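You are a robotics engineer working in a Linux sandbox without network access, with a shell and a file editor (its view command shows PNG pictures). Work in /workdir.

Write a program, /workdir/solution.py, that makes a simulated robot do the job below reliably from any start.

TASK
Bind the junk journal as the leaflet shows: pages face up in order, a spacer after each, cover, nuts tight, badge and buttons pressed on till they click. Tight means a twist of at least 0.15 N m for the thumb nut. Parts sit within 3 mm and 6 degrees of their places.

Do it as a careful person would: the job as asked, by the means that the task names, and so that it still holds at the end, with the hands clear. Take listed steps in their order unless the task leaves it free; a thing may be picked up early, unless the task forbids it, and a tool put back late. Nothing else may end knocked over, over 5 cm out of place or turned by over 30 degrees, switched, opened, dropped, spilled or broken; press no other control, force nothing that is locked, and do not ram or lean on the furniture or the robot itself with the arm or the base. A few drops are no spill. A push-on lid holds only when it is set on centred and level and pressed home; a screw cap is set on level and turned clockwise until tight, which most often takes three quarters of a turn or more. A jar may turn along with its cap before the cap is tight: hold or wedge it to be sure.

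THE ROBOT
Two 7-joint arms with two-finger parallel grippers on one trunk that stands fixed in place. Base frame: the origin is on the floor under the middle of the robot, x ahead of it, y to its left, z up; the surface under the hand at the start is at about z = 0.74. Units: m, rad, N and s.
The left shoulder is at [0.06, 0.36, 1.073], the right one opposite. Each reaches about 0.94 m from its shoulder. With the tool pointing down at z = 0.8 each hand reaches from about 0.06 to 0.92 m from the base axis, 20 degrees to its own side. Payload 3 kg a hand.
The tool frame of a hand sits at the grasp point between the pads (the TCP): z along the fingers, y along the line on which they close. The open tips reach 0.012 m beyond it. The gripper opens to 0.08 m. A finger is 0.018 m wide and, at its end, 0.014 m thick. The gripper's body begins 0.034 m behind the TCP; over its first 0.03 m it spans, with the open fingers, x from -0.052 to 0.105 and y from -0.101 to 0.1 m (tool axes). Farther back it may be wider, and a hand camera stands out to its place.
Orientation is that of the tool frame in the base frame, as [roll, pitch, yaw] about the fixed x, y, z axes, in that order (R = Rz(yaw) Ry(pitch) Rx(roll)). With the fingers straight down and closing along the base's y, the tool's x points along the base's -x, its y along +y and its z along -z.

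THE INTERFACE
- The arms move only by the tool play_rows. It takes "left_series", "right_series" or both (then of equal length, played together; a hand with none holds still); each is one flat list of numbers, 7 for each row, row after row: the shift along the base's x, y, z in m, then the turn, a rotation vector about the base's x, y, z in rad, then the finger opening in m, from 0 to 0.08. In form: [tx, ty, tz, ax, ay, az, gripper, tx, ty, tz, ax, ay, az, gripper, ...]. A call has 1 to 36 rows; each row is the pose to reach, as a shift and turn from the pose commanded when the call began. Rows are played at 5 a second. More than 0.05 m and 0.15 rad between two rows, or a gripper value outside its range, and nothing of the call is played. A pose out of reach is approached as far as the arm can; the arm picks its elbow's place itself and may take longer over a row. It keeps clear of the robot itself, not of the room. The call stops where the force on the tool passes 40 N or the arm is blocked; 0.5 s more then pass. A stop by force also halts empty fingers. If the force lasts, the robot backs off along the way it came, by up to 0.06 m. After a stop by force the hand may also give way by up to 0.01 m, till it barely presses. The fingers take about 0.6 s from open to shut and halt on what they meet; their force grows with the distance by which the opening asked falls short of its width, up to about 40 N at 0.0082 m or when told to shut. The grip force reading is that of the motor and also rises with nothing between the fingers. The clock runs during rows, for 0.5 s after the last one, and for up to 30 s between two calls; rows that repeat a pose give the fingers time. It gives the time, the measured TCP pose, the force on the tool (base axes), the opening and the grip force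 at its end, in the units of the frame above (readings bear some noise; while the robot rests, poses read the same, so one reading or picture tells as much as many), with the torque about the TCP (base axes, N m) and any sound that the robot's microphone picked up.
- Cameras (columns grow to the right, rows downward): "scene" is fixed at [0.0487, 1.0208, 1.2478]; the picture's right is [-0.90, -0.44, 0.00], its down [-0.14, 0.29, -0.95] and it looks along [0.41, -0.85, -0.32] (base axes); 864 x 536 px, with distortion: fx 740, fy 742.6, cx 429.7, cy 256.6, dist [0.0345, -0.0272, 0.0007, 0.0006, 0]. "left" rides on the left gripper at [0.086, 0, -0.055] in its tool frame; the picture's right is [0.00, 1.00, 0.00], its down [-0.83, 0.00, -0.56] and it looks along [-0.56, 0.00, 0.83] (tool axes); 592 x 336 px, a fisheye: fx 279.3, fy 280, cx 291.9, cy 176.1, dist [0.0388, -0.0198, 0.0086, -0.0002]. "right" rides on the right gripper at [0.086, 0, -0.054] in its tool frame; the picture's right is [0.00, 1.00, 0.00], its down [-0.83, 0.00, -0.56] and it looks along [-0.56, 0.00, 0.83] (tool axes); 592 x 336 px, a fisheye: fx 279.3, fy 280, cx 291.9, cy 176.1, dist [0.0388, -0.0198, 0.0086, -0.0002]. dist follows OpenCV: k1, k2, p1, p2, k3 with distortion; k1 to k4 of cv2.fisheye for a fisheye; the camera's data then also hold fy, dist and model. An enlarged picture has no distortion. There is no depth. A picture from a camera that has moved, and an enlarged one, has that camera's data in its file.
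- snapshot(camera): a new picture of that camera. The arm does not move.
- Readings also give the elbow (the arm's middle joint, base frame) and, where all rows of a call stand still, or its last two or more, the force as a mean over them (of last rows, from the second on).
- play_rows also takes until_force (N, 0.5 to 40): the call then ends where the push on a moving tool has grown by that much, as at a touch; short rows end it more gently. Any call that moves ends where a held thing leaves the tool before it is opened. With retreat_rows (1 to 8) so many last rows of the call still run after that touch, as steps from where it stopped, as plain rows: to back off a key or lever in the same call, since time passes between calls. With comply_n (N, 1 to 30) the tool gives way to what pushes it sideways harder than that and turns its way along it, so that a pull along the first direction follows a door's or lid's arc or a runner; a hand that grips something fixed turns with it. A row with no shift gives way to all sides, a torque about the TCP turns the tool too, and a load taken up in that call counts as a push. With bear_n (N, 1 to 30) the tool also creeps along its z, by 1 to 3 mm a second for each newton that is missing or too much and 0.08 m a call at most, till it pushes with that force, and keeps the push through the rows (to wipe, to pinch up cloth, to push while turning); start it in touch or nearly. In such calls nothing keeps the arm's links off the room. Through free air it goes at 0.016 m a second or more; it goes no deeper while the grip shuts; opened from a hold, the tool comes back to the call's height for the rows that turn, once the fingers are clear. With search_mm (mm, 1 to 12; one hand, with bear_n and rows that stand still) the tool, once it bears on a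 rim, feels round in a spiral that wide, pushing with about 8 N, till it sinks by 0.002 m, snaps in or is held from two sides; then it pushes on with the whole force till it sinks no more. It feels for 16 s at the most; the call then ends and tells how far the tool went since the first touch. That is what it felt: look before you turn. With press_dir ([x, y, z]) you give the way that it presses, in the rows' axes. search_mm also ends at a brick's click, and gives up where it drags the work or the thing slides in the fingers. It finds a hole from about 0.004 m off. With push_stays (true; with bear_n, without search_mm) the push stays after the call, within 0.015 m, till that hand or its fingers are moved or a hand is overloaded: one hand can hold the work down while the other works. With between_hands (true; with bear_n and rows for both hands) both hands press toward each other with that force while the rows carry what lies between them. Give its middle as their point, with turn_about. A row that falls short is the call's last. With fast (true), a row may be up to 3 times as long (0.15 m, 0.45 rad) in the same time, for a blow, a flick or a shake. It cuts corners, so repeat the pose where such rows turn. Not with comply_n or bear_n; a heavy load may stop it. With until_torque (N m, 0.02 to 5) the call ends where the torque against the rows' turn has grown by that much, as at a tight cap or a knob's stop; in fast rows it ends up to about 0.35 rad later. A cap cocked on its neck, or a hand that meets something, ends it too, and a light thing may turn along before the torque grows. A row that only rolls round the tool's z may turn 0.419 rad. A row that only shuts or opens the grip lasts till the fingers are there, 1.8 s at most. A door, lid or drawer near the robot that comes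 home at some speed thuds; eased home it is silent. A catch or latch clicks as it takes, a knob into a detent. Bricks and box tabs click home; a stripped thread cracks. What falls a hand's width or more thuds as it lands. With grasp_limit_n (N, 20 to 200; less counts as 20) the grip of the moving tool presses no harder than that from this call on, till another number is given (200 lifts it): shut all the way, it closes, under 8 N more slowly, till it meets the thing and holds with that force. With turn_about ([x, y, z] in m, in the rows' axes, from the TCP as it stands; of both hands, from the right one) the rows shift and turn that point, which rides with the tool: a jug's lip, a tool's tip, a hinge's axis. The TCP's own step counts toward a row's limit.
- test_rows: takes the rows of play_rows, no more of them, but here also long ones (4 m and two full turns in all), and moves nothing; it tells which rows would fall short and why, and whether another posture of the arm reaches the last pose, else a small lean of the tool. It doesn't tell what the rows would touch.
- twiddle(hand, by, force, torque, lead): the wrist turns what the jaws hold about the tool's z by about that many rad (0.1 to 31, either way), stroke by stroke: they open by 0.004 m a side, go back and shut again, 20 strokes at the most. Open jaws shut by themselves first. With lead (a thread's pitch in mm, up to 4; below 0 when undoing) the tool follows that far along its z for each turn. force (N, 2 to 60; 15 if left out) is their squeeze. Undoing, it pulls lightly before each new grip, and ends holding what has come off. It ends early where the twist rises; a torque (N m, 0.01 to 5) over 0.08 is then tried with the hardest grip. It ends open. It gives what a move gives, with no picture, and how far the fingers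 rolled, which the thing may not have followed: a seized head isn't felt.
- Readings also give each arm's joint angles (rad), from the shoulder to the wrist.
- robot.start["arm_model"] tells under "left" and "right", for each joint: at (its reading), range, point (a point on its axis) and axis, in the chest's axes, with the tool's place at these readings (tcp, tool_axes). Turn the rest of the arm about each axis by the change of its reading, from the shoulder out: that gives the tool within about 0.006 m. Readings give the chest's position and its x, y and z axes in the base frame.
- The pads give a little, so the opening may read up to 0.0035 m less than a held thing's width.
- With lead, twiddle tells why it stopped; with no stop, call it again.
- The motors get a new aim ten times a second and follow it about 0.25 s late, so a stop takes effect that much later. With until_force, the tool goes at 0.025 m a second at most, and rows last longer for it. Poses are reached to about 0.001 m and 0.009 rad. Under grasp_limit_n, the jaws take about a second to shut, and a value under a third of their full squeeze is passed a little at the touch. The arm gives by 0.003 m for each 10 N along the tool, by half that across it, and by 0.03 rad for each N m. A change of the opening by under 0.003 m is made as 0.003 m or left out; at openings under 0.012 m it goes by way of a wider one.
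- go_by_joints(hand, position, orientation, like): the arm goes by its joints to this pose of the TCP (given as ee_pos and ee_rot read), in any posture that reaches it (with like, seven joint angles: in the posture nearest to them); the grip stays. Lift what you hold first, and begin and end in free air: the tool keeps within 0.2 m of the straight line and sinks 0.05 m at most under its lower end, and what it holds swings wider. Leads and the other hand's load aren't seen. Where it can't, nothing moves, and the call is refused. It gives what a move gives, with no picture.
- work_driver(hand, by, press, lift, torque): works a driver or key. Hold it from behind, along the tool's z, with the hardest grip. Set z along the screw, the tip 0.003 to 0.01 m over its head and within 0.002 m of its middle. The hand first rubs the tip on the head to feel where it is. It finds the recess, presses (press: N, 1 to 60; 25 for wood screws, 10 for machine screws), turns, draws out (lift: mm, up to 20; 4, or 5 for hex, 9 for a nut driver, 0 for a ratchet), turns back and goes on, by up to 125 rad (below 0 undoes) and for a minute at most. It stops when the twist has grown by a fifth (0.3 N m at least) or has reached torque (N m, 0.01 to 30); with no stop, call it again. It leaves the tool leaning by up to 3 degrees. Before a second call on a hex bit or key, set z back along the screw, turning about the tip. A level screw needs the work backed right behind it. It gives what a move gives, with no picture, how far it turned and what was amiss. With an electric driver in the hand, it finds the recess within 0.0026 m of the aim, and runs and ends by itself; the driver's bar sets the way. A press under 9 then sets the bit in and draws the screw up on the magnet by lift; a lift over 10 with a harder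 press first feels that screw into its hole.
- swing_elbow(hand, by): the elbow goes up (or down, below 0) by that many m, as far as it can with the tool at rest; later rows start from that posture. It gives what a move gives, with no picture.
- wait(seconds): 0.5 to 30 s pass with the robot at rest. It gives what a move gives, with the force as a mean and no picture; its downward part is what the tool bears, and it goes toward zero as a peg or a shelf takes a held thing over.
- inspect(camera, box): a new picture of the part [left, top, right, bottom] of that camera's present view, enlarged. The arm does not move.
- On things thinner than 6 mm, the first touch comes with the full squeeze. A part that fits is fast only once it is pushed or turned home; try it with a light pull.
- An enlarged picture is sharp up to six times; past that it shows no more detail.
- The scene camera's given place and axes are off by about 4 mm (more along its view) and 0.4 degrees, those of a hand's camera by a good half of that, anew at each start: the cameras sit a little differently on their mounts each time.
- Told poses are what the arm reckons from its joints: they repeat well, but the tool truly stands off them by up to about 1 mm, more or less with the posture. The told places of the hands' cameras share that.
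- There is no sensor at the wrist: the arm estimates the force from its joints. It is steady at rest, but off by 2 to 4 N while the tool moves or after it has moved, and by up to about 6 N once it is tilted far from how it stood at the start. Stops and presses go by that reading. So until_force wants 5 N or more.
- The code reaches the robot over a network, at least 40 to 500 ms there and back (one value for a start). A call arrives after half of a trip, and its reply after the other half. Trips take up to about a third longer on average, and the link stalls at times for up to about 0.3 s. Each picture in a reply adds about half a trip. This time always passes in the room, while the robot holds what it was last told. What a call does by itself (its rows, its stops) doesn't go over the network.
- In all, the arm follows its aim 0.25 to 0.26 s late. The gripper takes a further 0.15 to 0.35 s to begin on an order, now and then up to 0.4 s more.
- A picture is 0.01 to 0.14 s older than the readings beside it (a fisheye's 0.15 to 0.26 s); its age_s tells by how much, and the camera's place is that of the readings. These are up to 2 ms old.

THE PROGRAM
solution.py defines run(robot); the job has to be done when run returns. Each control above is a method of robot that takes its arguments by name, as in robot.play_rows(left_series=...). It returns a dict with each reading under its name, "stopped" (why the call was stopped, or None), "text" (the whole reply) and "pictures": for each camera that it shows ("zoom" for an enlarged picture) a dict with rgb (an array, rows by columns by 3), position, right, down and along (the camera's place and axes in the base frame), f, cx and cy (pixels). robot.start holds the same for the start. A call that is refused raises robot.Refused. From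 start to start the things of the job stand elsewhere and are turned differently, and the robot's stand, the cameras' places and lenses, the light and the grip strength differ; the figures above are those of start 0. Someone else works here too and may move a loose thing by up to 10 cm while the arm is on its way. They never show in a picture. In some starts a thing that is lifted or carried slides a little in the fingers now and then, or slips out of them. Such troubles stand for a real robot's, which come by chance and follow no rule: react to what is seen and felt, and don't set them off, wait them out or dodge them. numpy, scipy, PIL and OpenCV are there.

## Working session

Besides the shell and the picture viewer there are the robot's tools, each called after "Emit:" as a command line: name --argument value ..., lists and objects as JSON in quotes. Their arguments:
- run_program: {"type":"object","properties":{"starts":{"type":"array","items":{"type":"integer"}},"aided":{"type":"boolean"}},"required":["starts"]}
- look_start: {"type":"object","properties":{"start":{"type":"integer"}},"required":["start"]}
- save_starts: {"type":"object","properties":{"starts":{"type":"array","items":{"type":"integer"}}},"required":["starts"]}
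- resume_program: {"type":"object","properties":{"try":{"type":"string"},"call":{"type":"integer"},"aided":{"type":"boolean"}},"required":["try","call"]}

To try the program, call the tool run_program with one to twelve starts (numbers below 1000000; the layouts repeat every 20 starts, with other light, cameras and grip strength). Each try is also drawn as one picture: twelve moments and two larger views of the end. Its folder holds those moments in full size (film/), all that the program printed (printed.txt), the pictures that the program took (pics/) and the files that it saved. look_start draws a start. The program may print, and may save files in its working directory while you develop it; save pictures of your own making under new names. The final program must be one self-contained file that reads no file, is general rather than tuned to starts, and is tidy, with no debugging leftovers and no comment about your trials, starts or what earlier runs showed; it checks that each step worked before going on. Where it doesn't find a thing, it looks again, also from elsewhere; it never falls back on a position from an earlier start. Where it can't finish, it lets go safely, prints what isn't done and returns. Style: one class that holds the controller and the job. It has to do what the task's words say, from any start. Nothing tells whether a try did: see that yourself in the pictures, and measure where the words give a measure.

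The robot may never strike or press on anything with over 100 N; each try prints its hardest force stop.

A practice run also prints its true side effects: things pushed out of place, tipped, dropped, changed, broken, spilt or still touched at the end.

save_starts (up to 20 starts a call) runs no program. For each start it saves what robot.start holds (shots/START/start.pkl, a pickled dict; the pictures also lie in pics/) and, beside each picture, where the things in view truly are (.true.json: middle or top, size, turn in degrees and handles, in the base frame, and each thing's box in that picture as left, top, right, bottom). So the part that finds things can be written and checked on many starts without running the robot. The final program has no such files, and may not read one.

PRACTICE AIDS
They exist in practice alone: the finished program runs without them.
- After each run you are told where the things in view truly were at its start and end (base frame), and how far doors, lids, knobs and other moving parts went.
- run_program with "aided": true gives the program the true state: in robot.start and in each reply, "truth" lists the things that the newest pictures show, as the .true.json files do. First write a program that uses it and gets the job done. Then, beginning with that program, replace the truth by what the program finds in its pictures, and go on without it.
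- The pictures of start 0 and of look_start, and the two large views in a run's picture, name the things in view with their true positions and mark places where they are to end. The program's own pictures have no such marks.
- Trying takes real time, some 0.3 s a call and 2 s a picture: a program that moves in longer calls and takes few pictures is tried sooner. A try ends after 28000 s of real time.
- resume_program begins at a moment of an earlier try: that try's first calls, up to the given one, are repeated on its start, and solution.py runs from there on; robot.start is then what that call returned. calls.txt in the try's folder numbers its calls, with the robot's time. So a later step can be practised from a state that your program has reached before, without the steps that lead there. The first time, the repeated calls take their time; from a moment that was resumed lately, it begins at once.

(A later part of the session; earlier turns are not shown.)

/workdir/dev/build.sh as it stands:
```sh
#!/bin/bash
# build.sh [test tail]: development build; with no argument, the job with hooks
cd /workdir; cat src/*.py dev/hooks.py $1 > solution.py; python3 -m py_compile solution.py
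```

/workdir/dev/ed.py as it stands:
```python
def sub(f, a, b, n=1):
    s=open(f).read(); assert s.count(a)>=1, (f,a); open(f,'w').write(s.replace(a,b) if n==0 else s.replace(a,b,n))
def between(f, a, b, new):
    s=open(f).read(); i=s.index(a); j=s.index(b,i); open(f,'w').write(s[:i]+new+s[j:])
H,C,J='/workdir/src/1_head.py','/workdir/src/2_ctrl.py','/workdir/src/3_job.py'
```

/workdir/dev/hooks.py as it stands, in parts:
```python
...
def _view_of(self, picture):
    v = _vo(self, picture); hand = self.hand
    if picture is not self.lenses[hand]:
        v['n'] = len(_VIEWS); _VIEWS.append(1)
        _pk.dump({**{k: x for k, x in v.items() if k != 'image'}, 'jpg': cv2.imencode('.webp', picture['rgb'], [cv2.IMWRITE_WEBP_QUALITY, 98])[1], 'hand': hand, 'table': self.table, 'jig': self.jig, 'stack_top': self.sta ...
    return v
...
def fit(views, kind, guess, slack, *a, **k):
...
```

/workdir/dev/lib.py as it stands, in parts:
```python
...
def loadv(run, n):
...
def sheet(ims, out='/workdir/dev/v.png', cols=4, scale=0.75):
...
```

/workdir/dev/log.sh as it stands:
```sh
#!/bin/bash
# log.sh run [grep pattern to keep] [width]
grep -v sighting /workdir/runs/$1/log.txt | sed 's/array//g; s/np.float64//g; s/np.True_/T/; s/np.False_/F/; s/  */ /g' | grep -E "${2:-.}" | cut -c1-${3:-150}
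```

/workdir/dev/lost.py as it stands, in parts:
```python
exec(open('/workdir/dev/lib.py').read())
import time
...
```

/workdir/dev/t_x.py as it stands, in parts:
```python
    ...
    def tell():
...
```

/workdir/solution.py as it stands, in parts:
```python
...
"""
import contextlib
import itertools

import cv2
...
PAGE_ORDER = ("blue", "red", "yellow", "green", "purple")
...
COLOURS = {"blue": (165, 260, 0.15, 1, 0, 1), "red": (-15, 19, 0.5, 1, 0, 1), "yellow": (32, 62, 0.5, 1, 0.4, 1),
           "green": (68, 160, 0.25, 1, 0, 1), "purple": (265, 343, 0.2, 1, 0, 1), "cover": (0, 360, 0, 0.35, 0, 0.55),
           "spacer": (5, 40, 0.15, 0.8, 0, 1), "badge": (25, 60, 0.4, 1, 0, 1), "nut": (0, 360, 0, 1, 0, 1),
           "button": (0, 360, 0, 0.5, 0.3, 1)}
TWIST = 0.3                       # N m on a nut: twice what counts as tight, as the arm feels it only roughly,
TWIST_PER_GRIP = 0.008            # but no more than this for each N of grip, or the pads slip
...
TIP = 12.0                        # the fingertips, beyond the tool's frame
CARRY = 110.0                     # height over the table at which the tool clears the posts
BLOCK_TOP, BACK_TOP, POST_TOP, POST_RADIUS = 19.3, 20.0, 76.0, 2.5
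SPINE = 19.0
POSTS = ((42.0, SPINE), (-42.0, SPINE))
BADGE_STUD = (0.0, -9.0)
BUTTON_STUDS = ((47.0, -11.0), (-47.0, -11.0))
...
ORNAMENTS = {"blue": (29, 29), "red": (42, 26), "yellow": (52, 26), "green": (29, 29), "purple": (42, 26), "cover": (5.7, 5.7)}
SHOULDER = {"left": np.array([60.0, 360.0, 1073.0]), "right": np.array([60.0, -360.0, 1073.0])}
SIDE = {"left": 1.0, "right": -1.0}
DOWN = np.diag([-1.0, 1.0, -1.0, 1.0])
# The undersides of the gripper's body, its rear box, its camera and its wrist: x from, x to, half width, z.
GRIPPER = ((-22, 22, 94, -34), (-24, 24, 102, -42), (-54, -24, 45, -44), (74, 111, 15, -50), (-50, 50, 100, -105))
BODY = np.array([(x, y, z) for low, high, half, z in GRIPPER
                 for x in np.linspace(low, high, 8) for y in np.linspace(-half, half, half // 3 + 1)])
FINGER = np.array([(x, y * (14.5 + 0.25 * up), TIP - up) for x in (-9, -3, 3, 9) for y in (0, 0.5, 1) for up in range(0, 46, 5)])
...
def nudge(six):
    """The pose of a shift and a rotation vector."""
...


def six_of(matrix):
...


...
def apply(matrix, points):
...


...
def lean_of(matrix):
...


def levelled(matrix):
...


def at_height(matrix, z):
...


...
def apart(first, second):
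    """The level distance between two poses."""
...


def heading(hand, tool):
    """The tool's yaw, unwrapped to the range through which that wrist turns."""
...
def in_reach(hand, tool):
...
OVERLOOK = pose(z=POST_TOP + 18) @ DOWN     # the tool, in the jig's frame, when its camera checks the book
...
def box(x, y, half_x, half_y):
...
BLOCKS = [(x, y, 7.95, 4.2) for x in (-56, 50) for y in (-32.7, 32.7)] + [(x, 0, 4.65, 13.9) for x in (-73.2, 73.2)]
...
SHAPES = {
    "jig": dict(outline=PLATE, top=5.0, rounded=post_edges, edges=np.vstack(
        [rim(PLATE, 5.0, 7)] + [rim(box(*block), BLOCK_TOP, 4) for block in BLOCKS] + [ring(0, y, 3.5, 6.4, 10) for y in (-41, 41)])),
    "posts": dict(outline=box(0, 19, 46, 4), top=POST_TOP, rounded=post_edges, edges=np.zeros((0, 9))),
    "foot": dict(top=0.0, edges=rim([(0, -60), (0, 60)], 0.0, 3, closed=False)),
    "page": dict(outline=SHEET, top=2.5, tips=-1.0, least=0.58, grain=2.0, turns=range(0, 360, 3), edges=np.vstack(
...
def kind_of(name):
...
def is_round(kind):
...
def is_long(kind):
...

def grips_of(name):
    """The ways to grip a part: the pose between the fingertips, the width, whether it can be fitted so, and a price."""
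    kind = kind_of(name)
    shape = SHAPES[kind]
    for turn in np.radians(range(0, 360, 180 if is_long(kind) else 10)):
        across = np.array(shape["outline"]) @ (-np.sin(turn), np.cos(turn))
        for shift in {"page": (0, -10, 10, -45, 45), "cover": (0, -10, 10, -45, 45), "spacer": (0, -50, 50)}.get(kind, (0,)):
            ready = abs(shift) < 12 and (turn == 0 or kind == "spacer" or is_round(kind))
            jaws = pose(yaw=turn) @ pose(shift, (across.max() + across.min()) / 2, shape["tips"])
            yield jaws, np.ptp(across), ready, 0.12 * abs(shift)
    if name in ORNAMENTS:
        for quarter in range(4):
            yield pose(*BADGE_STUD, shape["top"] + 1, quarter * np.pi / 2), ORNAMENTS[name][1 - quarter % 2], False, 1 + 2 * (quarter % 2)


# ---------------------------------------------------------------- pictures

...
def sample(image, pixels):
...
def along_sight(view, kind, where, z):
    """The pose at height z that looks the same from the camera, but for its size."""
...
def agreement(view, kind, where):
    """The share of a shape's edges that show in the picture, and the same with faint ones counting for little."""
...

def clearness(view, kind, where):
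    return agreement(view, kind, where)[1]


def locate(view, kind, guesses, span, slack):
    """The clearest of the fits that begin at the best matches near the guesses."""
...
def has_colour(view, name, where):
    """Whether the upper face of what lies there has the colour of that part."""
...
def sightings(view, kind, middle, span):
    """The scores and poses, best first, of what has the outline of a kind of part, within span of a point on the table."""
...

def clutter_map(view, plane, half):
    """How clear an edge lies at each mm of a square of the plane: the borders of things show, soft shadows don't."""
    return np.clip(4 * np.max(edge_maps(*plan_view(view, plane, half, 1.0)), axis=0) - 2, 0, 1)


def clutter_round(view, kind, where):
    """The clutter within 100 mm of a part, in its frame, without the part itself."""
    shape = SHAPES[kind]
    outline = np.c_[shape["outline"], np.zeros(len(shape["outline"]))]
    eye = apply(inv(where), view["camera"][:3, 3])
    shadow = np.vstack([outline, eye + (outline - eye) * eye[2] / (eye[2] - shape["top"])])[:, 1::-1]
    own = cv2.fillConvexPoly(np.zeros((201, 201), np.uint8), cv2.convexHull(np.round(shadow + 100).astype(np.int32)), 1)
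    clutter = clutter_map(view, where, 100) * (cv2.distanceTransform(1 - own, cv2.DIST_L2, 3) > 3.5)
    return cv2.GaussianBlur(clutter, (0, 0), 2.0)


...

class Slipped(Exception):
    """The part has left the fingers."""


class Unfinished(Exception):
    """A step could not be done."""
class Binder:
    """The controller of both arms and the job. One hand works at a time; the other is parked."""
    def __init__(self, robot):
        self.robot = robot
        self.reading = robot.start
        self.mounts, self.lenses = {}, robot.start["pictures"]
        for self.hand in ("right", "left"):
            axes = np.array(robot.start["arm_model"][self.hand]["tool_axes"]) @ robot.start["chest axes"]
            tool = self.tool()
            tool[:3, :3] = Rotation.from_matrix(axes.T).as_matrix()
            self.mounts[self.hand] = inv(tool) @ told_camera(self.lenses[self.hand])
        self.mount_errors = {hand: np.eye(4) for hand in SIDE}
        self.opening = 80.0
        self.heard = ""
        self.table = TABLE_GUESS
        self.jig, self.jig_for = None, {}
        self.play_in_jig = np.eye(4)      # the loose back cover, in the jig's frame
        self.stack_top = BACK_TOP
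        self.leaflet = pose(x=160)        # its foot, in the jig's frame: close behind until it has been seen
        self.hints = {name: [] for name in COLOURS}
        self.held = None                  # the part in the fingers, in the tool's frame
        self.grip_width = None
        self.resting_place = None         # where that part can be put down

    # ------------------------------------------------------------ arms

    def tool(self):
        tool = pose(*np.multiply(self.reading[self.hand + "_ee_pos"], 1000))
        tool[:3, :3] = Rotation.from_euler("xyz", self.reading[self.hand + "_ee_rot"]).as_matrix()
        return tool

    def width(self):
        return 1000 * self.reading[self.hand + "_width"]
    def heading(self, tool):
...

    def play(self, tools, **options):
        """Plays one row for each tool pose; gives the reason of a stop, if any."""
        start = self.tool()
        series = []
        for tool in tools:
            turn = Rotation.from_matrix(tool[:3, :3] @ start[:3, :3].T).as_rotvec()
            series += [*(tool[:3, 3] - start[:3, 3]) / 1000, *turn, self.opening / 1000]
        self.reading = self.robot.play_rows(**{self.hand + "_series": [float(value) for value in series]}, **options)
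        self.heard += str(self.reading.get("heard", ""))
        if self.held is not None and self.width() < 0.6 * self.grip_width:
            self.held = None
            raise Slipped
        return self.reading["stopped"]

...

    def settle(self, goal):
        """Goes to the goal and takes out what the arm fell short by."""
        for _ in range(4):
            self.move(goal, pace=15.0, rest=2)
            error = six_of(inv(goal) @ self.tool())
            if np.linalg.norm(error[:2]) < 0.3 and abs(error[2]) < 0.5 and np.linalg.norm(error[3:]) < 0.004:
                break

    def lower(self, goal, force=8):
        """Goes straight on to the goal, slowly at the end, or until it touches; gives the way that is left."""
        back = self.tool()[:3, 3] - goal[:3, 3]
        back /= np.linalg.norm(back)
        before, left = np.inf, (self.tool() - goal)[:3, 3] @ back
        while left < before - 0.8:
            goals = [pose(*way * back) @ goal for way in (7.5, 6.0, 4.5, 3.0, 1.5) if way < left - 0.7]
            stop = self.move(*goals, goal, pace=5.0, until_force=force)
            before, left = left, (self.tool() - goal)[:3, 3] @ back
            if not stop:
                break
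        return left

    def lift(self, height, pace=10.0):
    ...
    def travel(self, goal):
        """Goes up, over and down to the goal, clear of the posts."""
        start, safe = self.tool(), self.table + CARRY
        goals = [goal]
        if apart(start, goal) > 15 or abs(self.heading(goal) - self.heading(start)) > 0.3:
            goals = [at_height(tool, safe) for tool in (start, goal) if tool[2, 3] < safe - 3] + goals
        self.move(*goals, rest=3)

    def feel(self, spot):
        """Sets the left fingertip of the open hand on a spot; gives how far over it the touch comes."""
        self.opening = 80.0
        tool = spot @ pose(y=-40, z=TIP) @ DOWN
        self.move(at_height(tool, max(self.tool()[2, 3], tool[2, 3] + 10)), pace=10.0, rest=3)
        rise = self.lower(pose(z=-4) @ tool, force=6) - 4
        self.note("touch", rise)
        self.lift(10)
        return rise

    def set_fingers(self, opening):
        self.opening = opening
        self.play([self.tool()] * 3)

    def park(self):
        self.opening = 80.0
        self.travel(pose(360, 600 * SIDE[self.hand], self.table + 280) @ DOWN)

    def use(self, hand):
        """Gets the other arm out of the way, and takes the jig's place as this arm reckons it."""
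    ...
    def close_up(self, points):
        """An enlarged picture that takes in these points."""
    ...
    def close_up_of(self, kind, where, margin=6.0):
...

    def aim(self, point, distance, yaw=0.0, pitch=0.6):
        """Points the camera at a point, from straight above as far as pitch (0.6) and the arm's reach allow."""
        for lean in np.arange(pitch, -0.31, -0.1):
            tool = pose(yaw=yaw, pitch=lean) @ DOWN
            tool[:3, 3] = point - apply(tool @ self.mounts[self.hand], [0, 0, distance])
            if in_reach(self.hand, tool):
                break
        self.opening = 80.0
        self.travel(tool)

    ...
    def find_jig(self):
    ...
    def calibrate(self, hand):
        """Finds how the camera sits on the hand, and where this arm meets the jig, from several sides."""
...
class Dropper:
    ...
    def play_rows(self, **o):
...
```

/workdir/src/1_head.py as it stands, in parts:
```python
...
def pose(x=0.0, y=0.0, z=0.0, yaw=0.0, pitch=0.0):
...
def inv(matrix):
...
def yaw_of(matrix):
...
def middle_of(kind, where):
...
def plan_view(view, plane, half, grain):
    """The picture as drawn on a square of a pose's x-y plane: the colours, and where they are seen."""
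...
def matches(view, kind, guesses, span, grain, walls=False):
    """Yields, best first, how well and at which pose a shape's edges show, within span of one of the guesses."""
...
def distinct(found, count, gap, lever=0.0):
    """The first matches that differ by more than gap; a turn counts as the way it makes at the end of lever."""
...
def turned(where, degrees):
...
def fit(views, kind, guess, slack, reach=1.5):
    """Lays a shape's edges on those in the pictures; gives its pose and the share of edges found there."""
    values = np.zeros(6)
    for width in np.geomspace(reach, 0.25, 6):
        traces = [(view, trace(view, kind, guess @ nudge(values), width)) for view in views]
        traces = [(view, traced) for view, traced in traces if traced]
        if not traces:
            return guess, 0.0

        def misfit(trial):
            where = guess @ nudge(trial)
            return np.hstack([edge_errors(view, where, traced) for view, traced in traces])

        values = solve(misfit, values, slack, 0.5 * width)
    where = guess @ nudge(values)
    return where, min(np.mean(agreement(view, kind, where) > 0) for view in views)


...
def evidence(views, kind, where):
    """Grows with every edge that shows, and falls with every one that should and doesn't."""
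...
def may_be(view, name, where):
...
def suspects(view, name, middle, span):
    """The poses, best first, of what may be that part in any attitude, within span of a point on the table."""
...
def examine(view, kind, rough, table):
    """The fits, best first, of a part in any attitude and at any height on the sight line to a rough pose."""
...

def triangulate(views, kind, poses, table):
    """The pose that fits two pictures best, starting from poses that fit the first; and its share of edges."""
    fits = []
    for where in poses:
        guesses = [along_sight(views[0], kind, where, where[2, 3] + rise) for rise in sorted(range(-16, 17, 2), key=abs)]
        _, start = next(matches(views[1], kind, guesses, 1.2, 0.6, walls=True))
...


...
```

View /workdir/start0/pics/000_scene.png

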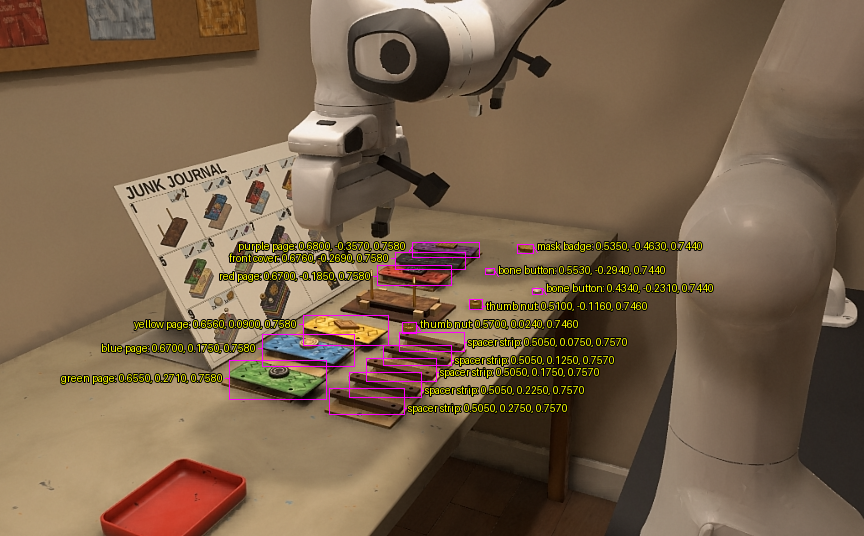

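```bash
cd /workdir && for r in runs/018_* runs/016_* runs/017_* runs/015_* runs/011_*; do n=$(basename $r); echo "== $n: $(tail -n 2 $r/printed.txt | cut -c1-150 | tr '\n' ' ')"; [ -f $r/log.txt ] && dev/log.sh $n . 130 | grep -B3 -A1 SLIPPED | grep -E "SLIPPED|width|held" ; done 2>&1 | head -90; ls runs/018_start206 | grep -v "^v[0-9]"
```

```text
== 018_start201: Stopped: the button was not found. Not fitted: button. 
[82 v13] width 54.9 22.2
[87 v14] held [-0.58 -0.55 -9.72 -0.95 0.09 0.23] 0.98 0.84
[90 v14] PLAY left {} [ 0.64 0.22 90.4 1.07 0.17 0.05] F [0.6, -1.7, 1.2] w 45.0 stopped in row 3 (left hand): the held thing left
[91 v14] SLIPPED [ 0.64 0.22 90.3 0.02 0. 0. ] None
== 018_start202: The journal is bound. 
== 018_start204: Stopped: the badge was not found. Not fitted: badge, button, button. 
== 018_start206: Stopped: the button could not be picked up. Not fitted: button, button. 
== 018_start207: Stopped: the button was not found. Not fitted: button. 
[1373 v110] width 15.5 29.2
[1378 v110] PLAY right {} [ -8.06 -187.6 110.6 0.02 -0.4 27.64] F [-0.3, 0.9, -0.4] w 0.0 stopped in row 10 (right hand): the held
[1378 v110] SLIPPED [ -8.06 -187.6 110.6 0. -0.01 0.48] stopped in row 10 (right hand): the held thing left the tool; the commande
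== 018_start208: The journal is bound. 
== 018_start209: The journal is bound. 
== 018_start211: Stopped: the badge could not be picked up. Not fitted: badge, button, button. 
== 018_start213: The journal is bound. 
== 018_start214: The journal is bound. 
== 018_start215: Stopped: the right camera could not be calibrated on the jig. Not fitted: blue, spacer, red, spacer, yellow, spacer, green, spacer, purple, spacer, co 
== 018_start218: Stopped: the blue was not found. Not fitted: blue, spacer, red, spacer, yellow, spacer, green, spacer, purple, spacer, cover, nut, nut, badge, button, 
[80 v13] width 54.7 26.7
[83 v13] PLAY left {} [ 8.18 76.63 109.1 -0.32 -0.11 -1.57] F [0.8, -0.7, 2.7] w 0.0 stopped in row 7 (left hand): the held thing 
[83 v13] SLIPPED [ 8.18 76.63 109.1 -0.01 -0. -0.03] stopped in row 7 (left hand): the held thing left the tool; the commanded pos
== 016_start103: The journal is bound. 
== 016_start105: The journal is bound. 
== 016_start112: The journal is bound. 
== 016_start119: The journal is bound. 
[205 v26] width 54.9 28.5
[208 v26] PLAY right {} [ 11.92 -41.36 110.5 0.03 -0.23 1.84] F [-1.1, -1.0, 1.2] w 0.0 stopped in row 5 (right hand): the held th
[208 v26] SLIPPED [ 11.92 -41.36 110.5 0. -0. 0.03] stopped in row 5 (right hand): the held thing left the tool; the commanded pos
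[1727 v149] width 15.6 28.8
[1730 v149] SLIPPED [ -58.62 -130.23 110.6 -0. 0. 0.35] stopped in row 6 (right hand): the held thing left the tool; the commanded
== 017_start18: The journal is bound. 
== 015_start40: Stopped: the spacer could not be fitted. Not fitted: spacer, purple, spacer, cover, nut, nut, badge, button, button. 
== 015_start50: The journal is bound. 
== 011_start21: 
== 011_start29: 
== 011_start30: 
== 011_start32: 
== 011_start35: 
== 011_start39: 
calls.txt
film
film.png
fits.pkl
log.txt
pics
printed.txt
solution.py
```

```bash
cd /workdir && cut -c1-900 runs/019_start300/printed.txt | head -5; cat > dev/t_leaf.py <<'E'
exec(open('/workdir/dev/lib.py').read())
ims=[]
for r in sorted(glob.glob('/workdir/runs/01[689]_*')):
    run=r.split('/')[-1]
    try: late=loadv(run,14)
    except Exception: continue
    jig=late['jig']; v=loadv(run,0)
    lines=distinct(matches(v,'foot',turned(jig@pose(190,0),range(-20,21)),75,1.0),40,10)
    feet=[(s,inv(jig)@l) for s,l in lines if s>0.5]
    xs=sorted((round(f[0,3]+f[1,3]*np.tan(yaw_of(f))),round(np.degrees(yaw_of(f))),round(s,2),round(f[1,3])) for s,f in feet)
    print(run,jig[:2,3].round(),round(np.degrees(yaw_of(jig))),xs[:7])
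    c,seen=plan_view(v,jig@pose(120,0),200,1.5); im=np.ascontiguousarray(c[::-1,::-1].astype(np.uint8)); cv2.putText(im,run[-3:],(3,16),0,0.55,(0,255,255),1); ims.append(im)
sheet(ims,cols=7,scale=0.8)
E
OMP_NUM_THREADS=1 python3 dev/t_leaf.py
```

```text
{'stopped': None, 'text': 'left hand would fall short: row 2 (row 2: the arm is stretched; short by 0.598 m and 0.0 rad; no clear posture reaches the last pose from here)', 'left hand would fall short': 'row 2 (row 2: the arm is stretched; short by 0.598 m and 0.0 rad; no clear posture reaches the last pose from here)', 'truth': [{'name': 'blue page', 'centre': [0.67, 0.175, 0.758], 'size': [0.056, 0.136, 0.008], 'yaw': -90.0, 'tilt': 0, 'foot_top_z': [0.754, 0.762]}, {'name': 'spacer strip', 'centre': [0.505, 0.275, 0.757], 'size': [0.014, 0.106, 0.006], 'yaw': -90.0, 'tilt': 0, 'foot_top_z': [0.754, 0.76]}, {'name': 'red page', 'centre': [0.67, -0.185, 0.758], 'size': [0.056, 0.136, 0.008], 'yaw': -90.0, 'tilt': 0, 'foot_top_z': [0.754, 0.762]}, {'name': 'spacer strip', 'centre': [0.505, 0.225, 0.757], 'size': [0.014, 0.106, 0.006], 'yaw': -90.0, 'tilt': 0, 'foot_top_z': [0.754, 0.76]}
{'stopped': None, 'text': 'every row is in reach', 'every row is in reach': '', 'truth': [{'name': 'blue page', 'centre': [0.67, 0.175, 0.758], 'size': [0.056, 0.136, 0.008], 'yaw': -90.0, 'tilt': 0, 'foot_top_z': [0.754, 0.762]}, {'name': 'spacer strip', 'centre': [0.505, 0.275, 0.757], 'size': [0.014, 0.106, 0.006], 'yaw': -90.0, 'tilt': 0, 'foot_top_z': [0.754, 0.76]}, {'name': 'red page', 'centre': [0.67, -0.185, 0.758], 'size': [0.056, 0.136, 0.008], 'yaw': -90.0, 'tilt': 0, 'foot_top_z': [0.754, 0.762]}, {'name': 'spacer strip', 'centre': [0.505, 0.225, 0.757], 'size': [0.014, 0.106, 0.006], 'yaw': -90.0, 'tilt': 0, 'foot_top_z':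 [0.754, 0.76]}, {'name': 'yellow page', 'centre': [0.656, 0.09, 0.758], 'size': [0.056, 0.136, 0.008], 'yaw': -94.0, 'tilt': 0, 'foot_top_z': [0.754, 0.762]}, {'name': 'spacer strip', 'centre': [0.505, 0.175, 0.757], 'size': [0.014, 0.106, 0.006], 'yaw': -
Traceback (most recent call last):
016_start103 [ 531. -150.] 0 [(167, 6, 0.62, 23), (167, 6, 0.63, -27), (167, 6, 0.63, 4), (168, 6, 0.62, -14), (168, 6, 0.62, 64), (168, 6, 0.62, 75), (168, 6, 0.63, 34)]
016_start105 [480.  -2.] 0 [(158, -12, 0.51, 42), (159, -11, 0.61, 32), (159, -9, 0.67, -66), (160, -10, 0.65, -17), (160, -10, 0.65, 8), (160, -9, 0.67, -54), (160, -9, 0.67, -42)]
016_start112 [531. -99.] 0 [(210, -1, 0.68, -44), (210, -1, 0.68, -20), (210, -1, 0.69, -67), (210, -1, 0.69, -55), (210, -1, 0.69, 40), (210, -1, 0.69, 52), (210, 0, 0.67, -8)]
016_start119 [ 630. -149.] 0 [(195, -8, 0.6, -3), (195, -8, 0.63, -45), (195, -8, 0.64, -32), (196, -8, 0.63, -75), (196, -8, 0.63, -56), (196, -8, 0.64, -20)]
018_start201 [ 630. -101.] 0 [(188, 4, 0.6, -22), (188, 6, 0.66, -47), (188, 6, 0.66, 27), (188, 6, 0.67, -67), (188, 6, 0.67, -57), (188, 6, 0.67, 45), (188, 6, 0.67, 57)]
018_start202 [530. -51.] 0 [(133, 2, 0.6, 25), (133, 2, 0.61, -73), (133, 2, 0.61, 6), (133, 2, 0.61, 36), (133, 2, 0.61, 49), (133, 2, 0.62, 60), (133, 3, 0.6, -61)]
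018_start204 [ 581. -149.] 0 [(245, -3, 0.64, 74), (246, -3, 0.64, 62), (246, -2, 0.64, 44), (247, 1, 0.7, -48), (248, 0, 0.74, -35), (248, 0, 0.74, -15), (248, 0, 0.74, -3)]
018_start206 [481. -50.] 0 [(187, -11, 0.62, -22), (188, -12, 0.63, -60), (188, -12, 0.63, 1), (188, -12, 0.64, -42), (188, -12, 0.64, -32), (188, -12, 0.64, 25), (188, -11, 0.62, 12)]
018_start207 [ 530. -150.] 0 [(231, 5, 0.58, -72), (232, -2, 0.51, -13), (232, 0, 0.66, 53), (233, 4, 0.65, -37), (234, 2, 0.72, -49), (234, 2, 0.73, -25), (234, 2, 0.73, 0)]
018_start208 [ 581. -200.] 0 [(193, 4, 0.57, 0), (193, 4, 0.57, 30), (193, 4, 0.58, -59), (193, 4, 0.59, -13), (193, 4, 0.61, -47), (193, 4, 0.64, -35), (194, 3, 0.6, -24)]
018_start209 [530. -49.] 0 [(193, 3, 0.63, -31), (194, -2, 0.51, 33), (194, 2, 0.67, -19), (195, 1, 0.68, -7), (195, 1, 0.69, -43), (195, 1, 0.69, 5), (195, 1, 0.7, -67)]
018_start211 [ 480. -150.] 0 [(178, 8, 0.53, -65), (180, 6, 0.64, -53), (180, 6, 0.65, -35), (181, 6, 0.64, -23), (181, 6, 0.64, -13), (181, 6, 0.64, 7), (181, 6, 0.64, 20)]
018_start213 [ 480. -101.] 0 [(228, -3, 0.51, 69), (233, -2, 0.6, 7), (233, 0, 0.68, -67), (233, 0, 0.68, -55), (233, 0, 0.68, -43), (233, 0, 0.68, -31), (233, 0, 0.68, -19)]
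018_start214 [ 529. -200.] 0 [(181, 3, 0.58, 59), (181, 3, 0.64, 47), (182, 3, 0.52, -1), (182, 3, 0.52, 71), (182, 3, 0.59, 18), (182, 3, 0.63, 34)]
018_start218 [730. -51.] 0 []
019_start300 [629. -50.] 0 [(132, -1, 0.63, -17), (132, -1, 0.63, -6), (132, -1, 0.64, -30), (133, -1, 0.57, -51), (133, -1, 0.61, 25), (133, -1, 0.64, 12), (133, 0, 0.57, 37)]
019_start302 [532. -50.] 0 [(137, 2, 0.58, 44), (137, 4, 0.54, -40), (138, 1, 0.55, 3), (138, 2, 0.59, -28), (138, 2, 0.6, 56), (138, 2, 0.61, -53), (138, 2, 0.61, 75)]
019_start306 [481. -51.] 0 [(192, -12, 0.61, -56), (192, -12, 0.61, -28), (192, -12, 0.61, -9), (192, -12, 0.61, 19), (192, -12, 0.62, 1), (192, -11, 0.6, 29), (193, -13, 0.61, -38)]
019_start308 [ 581. -199.] 0 [(197, 7, 0.54, -68), (198, 3, 0.61, 41), (199, 4, 0.6, 59), (199, 4, 0.65, -51), (199, 4, 0.65, 6), (199, 4, 0.65, 18), (199, 4, 0.65, 30)]
019_start311 [ 481. -151.] 0 [(177, 5, 0.62, -8), (177, 5, 0.62, 4), (177, 5, 0.62, 58), (177, 5, 0.62, 71), (177, 5, 0.63, -65), (177, 5, 0.63, -54), (177, 5, 0.63, -43)]
019_start315 [531. -99.] 0 [(196, 11, 0.51, -66), (199, 8, 0.66, 3), (199, 8, 0.67, -27), (199, 8, 0.67, -14), (199, 8, 0.67, 29), (199, 8, 0.68, -49), (199, 9, 0.66, 14)]
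```

View /workdir/dev/v.png

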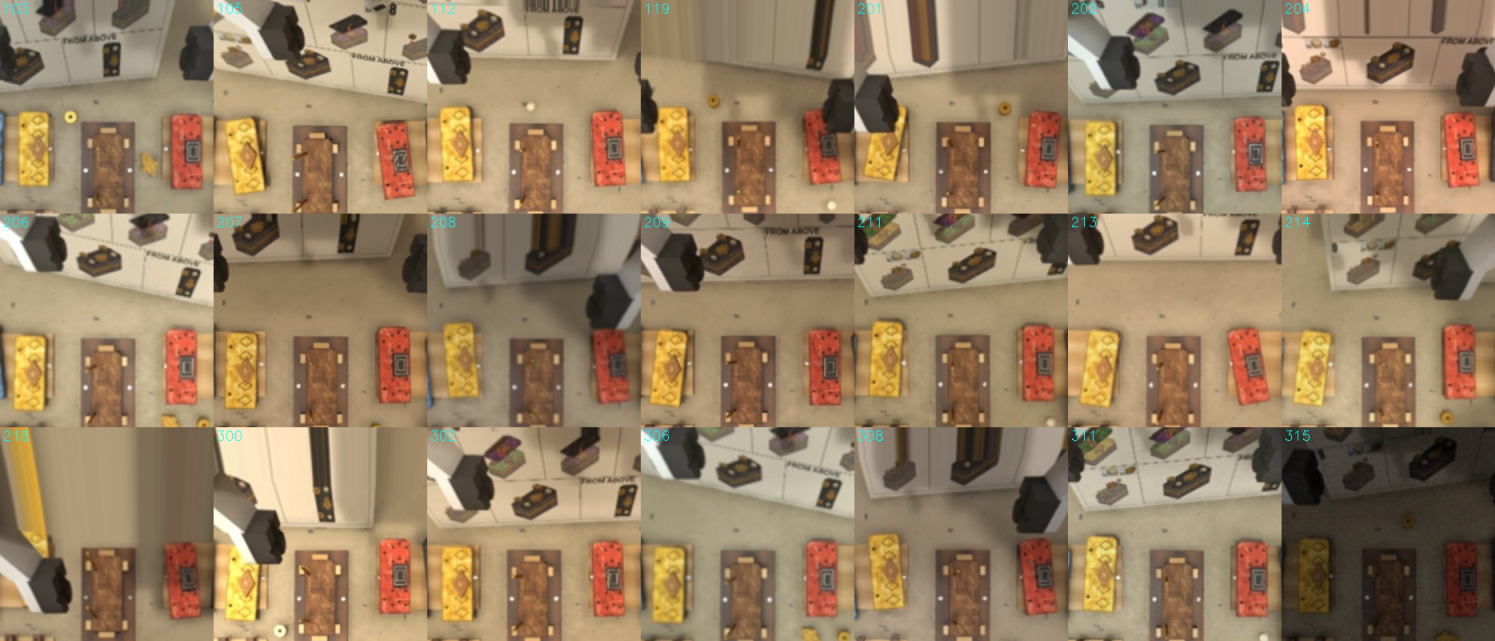

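```bash
cd /workdir && cp -r src old/src_019b && cat > dev/e1.py <<'E'
from ed import *
# ---------------- head
sub(H, "import contextlib\nimport itertools\n", "import collections\nimport contextlib\nimport itertools\n")
sub(H, '''CARRY = 110.0                     # height over the table at which the tool clears the posts
''', '''SAFE = 110.0                      # height over the table at which the empty hand clears the posts
LOW = 40.0                        # height at which a carried part clears the racks
ROOM = 570.0                      # how far to the side of the jig the gripper may go
''')
sub(H, "(74, 111, 15, -50), (-50, 50, 100, -105))", "(74, 111, 15, -50), (-50, 50, 100, -105),\n           (-55, 55, 55, -160))")
between(H, "def grips_of(name):", "# ---------------------------------------------------------------- pictures", '''def points_of(kind, where):
    return apply(where, SHAPES[kind]["edges"][:, :3])


def slack_of(kind, shift=3.0, height=3.0, lean=0.05):
    """How far a fit may shift, lift, lean and turn a kind of part."""
    return shift, shift, height, lean, lean, 1e-4 if is_round(kind) else 0.05


# ---------------------------------------------------------------- grips

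# The tool's pose, that of the part once the pads are on it, its width there, and whether it can be fitted so.
Grip = collections.namedtuple("Grip", "tool part width ready")


def fingers_at(opening):
    return np.vstack([(FINGER + [0, opening / 2, 0]) * [1, side, 1] for side in (-1, 1)])


def jaws_of(name):
    """The places for the pads on a part: the pose between them, the width, the bite, whether it can be fitted so, a price."""
    kind = kind_of(name)
    shape = SHAPES[kind]
    shifts = (0, -50, 50) if kind == "spacer" else (0, -10, 10, -50, 50) if is_long(kind) else (0,)
    for turn, shift in itertools.product(np.radians(range(0, 360, 180 if is_long(kind) else 10)), shifts):
        across = np.array(shape["outline"]) @ (-np.sin(turn), np.cos(turn))
        ready = abs(shift) < 12 and (turn == 0 or kind == "spacer" or is_round(kind))
        jaws = pose(yaw=turn) @ pose(shift, (across.max() + across.min()) / 2, shape["waist"])
        yield jaws, np.ptp(across), shape["bite"], ready, 0.12 * abs(shift)
        if is_long(kind) and (kind == "spacer" or abs(shift) > 12):
            for half_turn in (0, np.pi):
                by_faces = jaws @ nudge([0, across.max() - 4, 0, -np.pi / 2, 0, 0]) @ pose(yaw=half_turn)
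                yield by_faces, shape["top"], 3.0, False, 2 + 0.05 * abs(shift)
    if name in ORNAMENTS:
        for quarter in range(4):
            jaws = pose(*BADGE_STUD, shape["top"] + 3, quarter * np.pi / 2)
            yield jaws, ORNAMENTS[name][1 - quarter % 2], 2.0, False, 1 + 2 * (quarter % 2)


def grips_on(name, where, table):
    """The grips on a part as it lies, with their prices. The pads may swing a narrow, slanting part into line."""
    for jaws, width, bite, ready, price in jaws_of(name):
        frame = where @ jaws
        upright = np.arctan2(frame[2, 0], frame[2, 2])
        if abs(upright) > 0.6:
            frame, ready = frame @ pose(pitch=upright), False
        slant, most = np.arcsin(np.clip(frame[2, 1], -1, 1)), np.arcsin(min(0.7, 12 / width))
        for swing in [0.0] + [np.clip(slant, -most, most)] * int(abs(slant) > 0.12):
            swung = frame @ nudge([0, 0, 0, -swing, 0, 0])
            for pitch in (0.0, -0.35, 0.35) + (-0.5, 0.85) * int(where[2, 2] < 0.8):
                # The lower corner of a pitched finger reaches past the middle of the contact.
                corner = swung @ pose(np.sign(pitch) * max(0, 9 - 11.5 * abs(pitch)), 0, -bite - 3 * abs(pitch), 0, pitch)
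                tool = corner @ pose(-9 * np.sign(pitch), 0, TIP - width / 2 * abs(np.sin(swing)) * 0.5) @ DOWN
                tool[2, 3] += max(0, table - 1 - apply(tool, fingers_at(width))[:, 2].min())
                if lean_of(swung) < 0.7:
                    grip = Grip(tool, swung @ inv(frame) @ where, width, ready and not pitch and not swing)
                    yield grip, price + 8 * min(abs(pitch), 0.35) + 8 * abs(swing) + 6 * abs(slant - swing)


def unloading(kind, held, width, most=1.35):
    """How to set down a part that is held so, as nearly face up as the table lets the gripper lean.

    Gives the tool's pose in the frame of the place, and the part's tilt that is left.
    """
    face = (DOWN @ held)[:3, 2]
    tilt = np.arccos(np.clip(face[2], -1, 1))
    axis = np.array([face[1], 1e-6 - face[0], 0])
    axis /= np.linalg.norm(axis)
    square = pose(yaw=-yaw_of(nudge([0, 0, 0, *(tilt * axis)]) @ DOWN @ held))
    for lean in np.linspace(min(tilt, most), 0, 28):
        tool = square @ nudge([0, 0, 0, *(lean * axis)]) @ DOWN
        part = points_of(kind, tool @ held)[:, 2].min()
        lowest = min(part, (fingers_at(width) @ tool[2, :3]).min() + 3, (BODY @ tool[2, :3]).min() - 8)
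        if part - lowest < 6:
            break
    return pose(*-middle_of(kind, tool @ held)[:2], -lowest) @ tool, tilt - lean


''')
between(H, "def clutter_round(view, kind, where):", "class Slipped", '''def clutter_round(view, kind, where, plane):
    """The clutter within 100 mm of a plane's origin, without the part that lies there."""
    eye, points = apply(inv(plane), view["camera"][:3, 3]), points_of(kind, inv(plane) @ where)
    shadow = np.vstack([points, eye + (points - eye) * eye[2] / (eye[2] - points[:, 2:])])[:, 1::-1]
    own = cv2.fillConvexPoly(np.zeros((201, 201), np.uint8), cv2.convexHull(np.round(shadow + 100).astype(np.int32)), 1)
    clutter = clutter_map(view, plane, 100) * (cv2.distanceTransform(1 - own, cv2.DIST_L2, 3) > 3.5)
    return cv2.GaussianBlur(clutter, (0, 0), 2.0)


''')
between(H, "def triangulate(views", "def clutter_map", '''def triangulate(views, kind, poses):
    """The poses that fit all the pictures, starting from poses that fit the first."""
    for where in poses:
        guesses = [along_sight(views[0], kind, where, where[2, 3] + rise) for rise in sorted(range(-16, 17, 2), key=abs)]
        _, start = next(matches(views[1], kind, guesses, 1.2, 0.6, walls=True))
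        yield fit(views, kind, start, slack_of(kind, 3, 3, 0.15), reach=1.5)[0]


''')
sub(H, '''    return where, min(np.mean(agreement(view, kind, where) > 0) for view in views)
''', '''    return where, share_of(views, kind, where)
''')
sub(H, '''def clearness(view, kind, where):''', '''def share_of(views, kind, where):
    return np.median([np.mean(agreement(view, kind, where) > 0) for view in views])


def clearness(view, kind, where):''')

# ---------------- controller
between(C, "        self.stack_top = BACK_TOP", "    # ------------------------------------------------------------ arms", '''        self.leaflet = pose(x=130)        # its foot, in the jig's frame: close behind until it has been seen
        self.fitted = []                  # the names and places of the parts on the book
        self.hints = {name: [] for name in COLOURS}     # where such parts were seen
        self.upset = set()                # the parts that may lie any way up
        self.held = None                  # the part in the fingers, in the tool's frame
        self.grip_width = None
        self.resting_place = None         # where that part can be put down

''')
between(C, "    def play(self, tools", "    def settle(self", '''    def rows_of(self, tools):
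        start = self.tool()
        series = []
        for tool in tools:
            turn = Rotation.from_matrix(tool[:3, :3] @ start[:3, :3].T).as_rotvec()
            series += [*(tool[:3, 3] - start[:3, 3]) / 1000, *turn, self.opening / 1000]
        return {self.hand + "_series": [float(value) for value in series]}

    def play(self, tools, **options):
        """Plays one row for each tool pose; gives the reason of a stop, if any."""
        self.reading = self.robot.play_rows(**self.rows_of(tools), **options)
        self.heard += str(self.reading.get("heard", ""))
        stop = self.reading["stopped"]
        if self.held is not None and (self.width() < 0.6 * self.grip_width or "left the tool" in str(stop)):
            raise Slipped
        return stop

    def path(self, goals, pace):
        """Poses along straight lines through the goals, less than pace mm and a row's turn apart."""
        tools, last = [], self.tool()
        for goal in goals:
            turn = self.heading(goal) - self.heading(last)
            lean = six_of(inv(last) @ pose(yaw=-turn) @ goal)[3:]
            shift = goal[:3, 3] - last[:3, 3]
            count = int(max(np.linalg.norm(shift) / pace, (abs(turn) + np.linalg.norm(lean)) / 0.135)) + 1
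            for part in np.arange(1, count + 1) / count:
                tool = pose(yaw=part * turn) @ last @ nudge([0, 0, 0, *(part * lean)])
                tool[:3, 3] = last[:3, 3] + part * shift
                tools.append(tool)
            last = goal
        return tools

    def move(self, *goals, pace=40.0, rest=1, **options):
        """Goes through the goals by pace mm a row; gives the reason of a stop, if any."""
        for _ in range(8):
            tools = self.path(goals, pace)
            rows, goals = tools[:22], tools[22:]
            stop = self.play(rows + ([] if goals else rows[-1:] * rest), **options)
            if stop or not goals:
                break
        return stop

    def can_reach(self, goal):
        tools = self.path([at_height(goal, max(goal[2, 3] + 20, self.table + SAFE))], 60.0)[::-3][::-1] + [goal]
        return "short" not in self.robot.test_rows(**self.rows_of(tools))["text"]

''')
sub(C, "self.table + CARRY\n", "self.table + SAFE\n")
sub(C, '''    def feel(self, spot):''', '''    def carry(self, kind, goal):
        """Takes the part in the hand to the goal: over the book, but low elsewhere, so that it can't fall far."""
        points = np.vstack([points_of(kind, self.held), fingers_at(self.grip_width), BODY])
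        goals = []
        for tool in [self.tool()] + self.path([goal], 25.0):
            x, y, z = apply(inv(self.jig) @ tool, points).T
            to_book = np.maximum(abs(x) - 68, abs(y) - 28)
            floor = np.clip(POST_TOP + 12 - 1.5 * (to_book - 15), LOW, POST_TOP + 12)
            goals.append(pose(z=(floor - z).max()) @ tool)
        self.move(*goals, goal, rest=3)

    def ease_off(self):
        """Lifts the fingertips just clear of what they touch."""
        touch = self.tool()[2, 3]
        for _ in range(6):
            if self.tool()[2, 3] < touch + 0.55:
                self.move(pose(z=0.7) @ self.tool())

    def feel(self, spot):''')
sub(C, '''        self.play([self.tool()] * 3)
''', '''        return self.play([self.tool()] * 3)
''')
sub(C, '''        self.travel(pose(360, 600 * SIDE[self.hand], self.table + 280) @ DOWN)
''', '''        side = SIDE[self.hand]
        aside = 430 if self.jig is None else max(430, side * self.jig[1, 3] + 450)
        self.travel(pose(360, side * aside, self.table + 280) @ DOWN)
''')
sub(C, '''    def aim(self, point''', '''    def close_up_round(self, kind, where):
        """An enlarged picture that takes in the part, whichever way it is turned."""
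        half = np.abs(SHAPES[kind]["outline"]).max() + 18
        return self.close_up([middle_of(kind, where) + (x, y, 0) for x, y in box(0, 0, half, half)])

    def aim(self, point''')
E
cd dev && python3 e1.py && cd .. && cat > src/3_job.py <<'E'

    # ------------------------------------------------------------ finding parts

    def book(self):
        """The frame of the back cover with its posts."""
        return self.jig @ self.play_in_jig

    def hand_for(self, spot):
        hands = ["left", "right"] if apply(inv(self.jig), spot)[1] > 95 else ["right", "left"]
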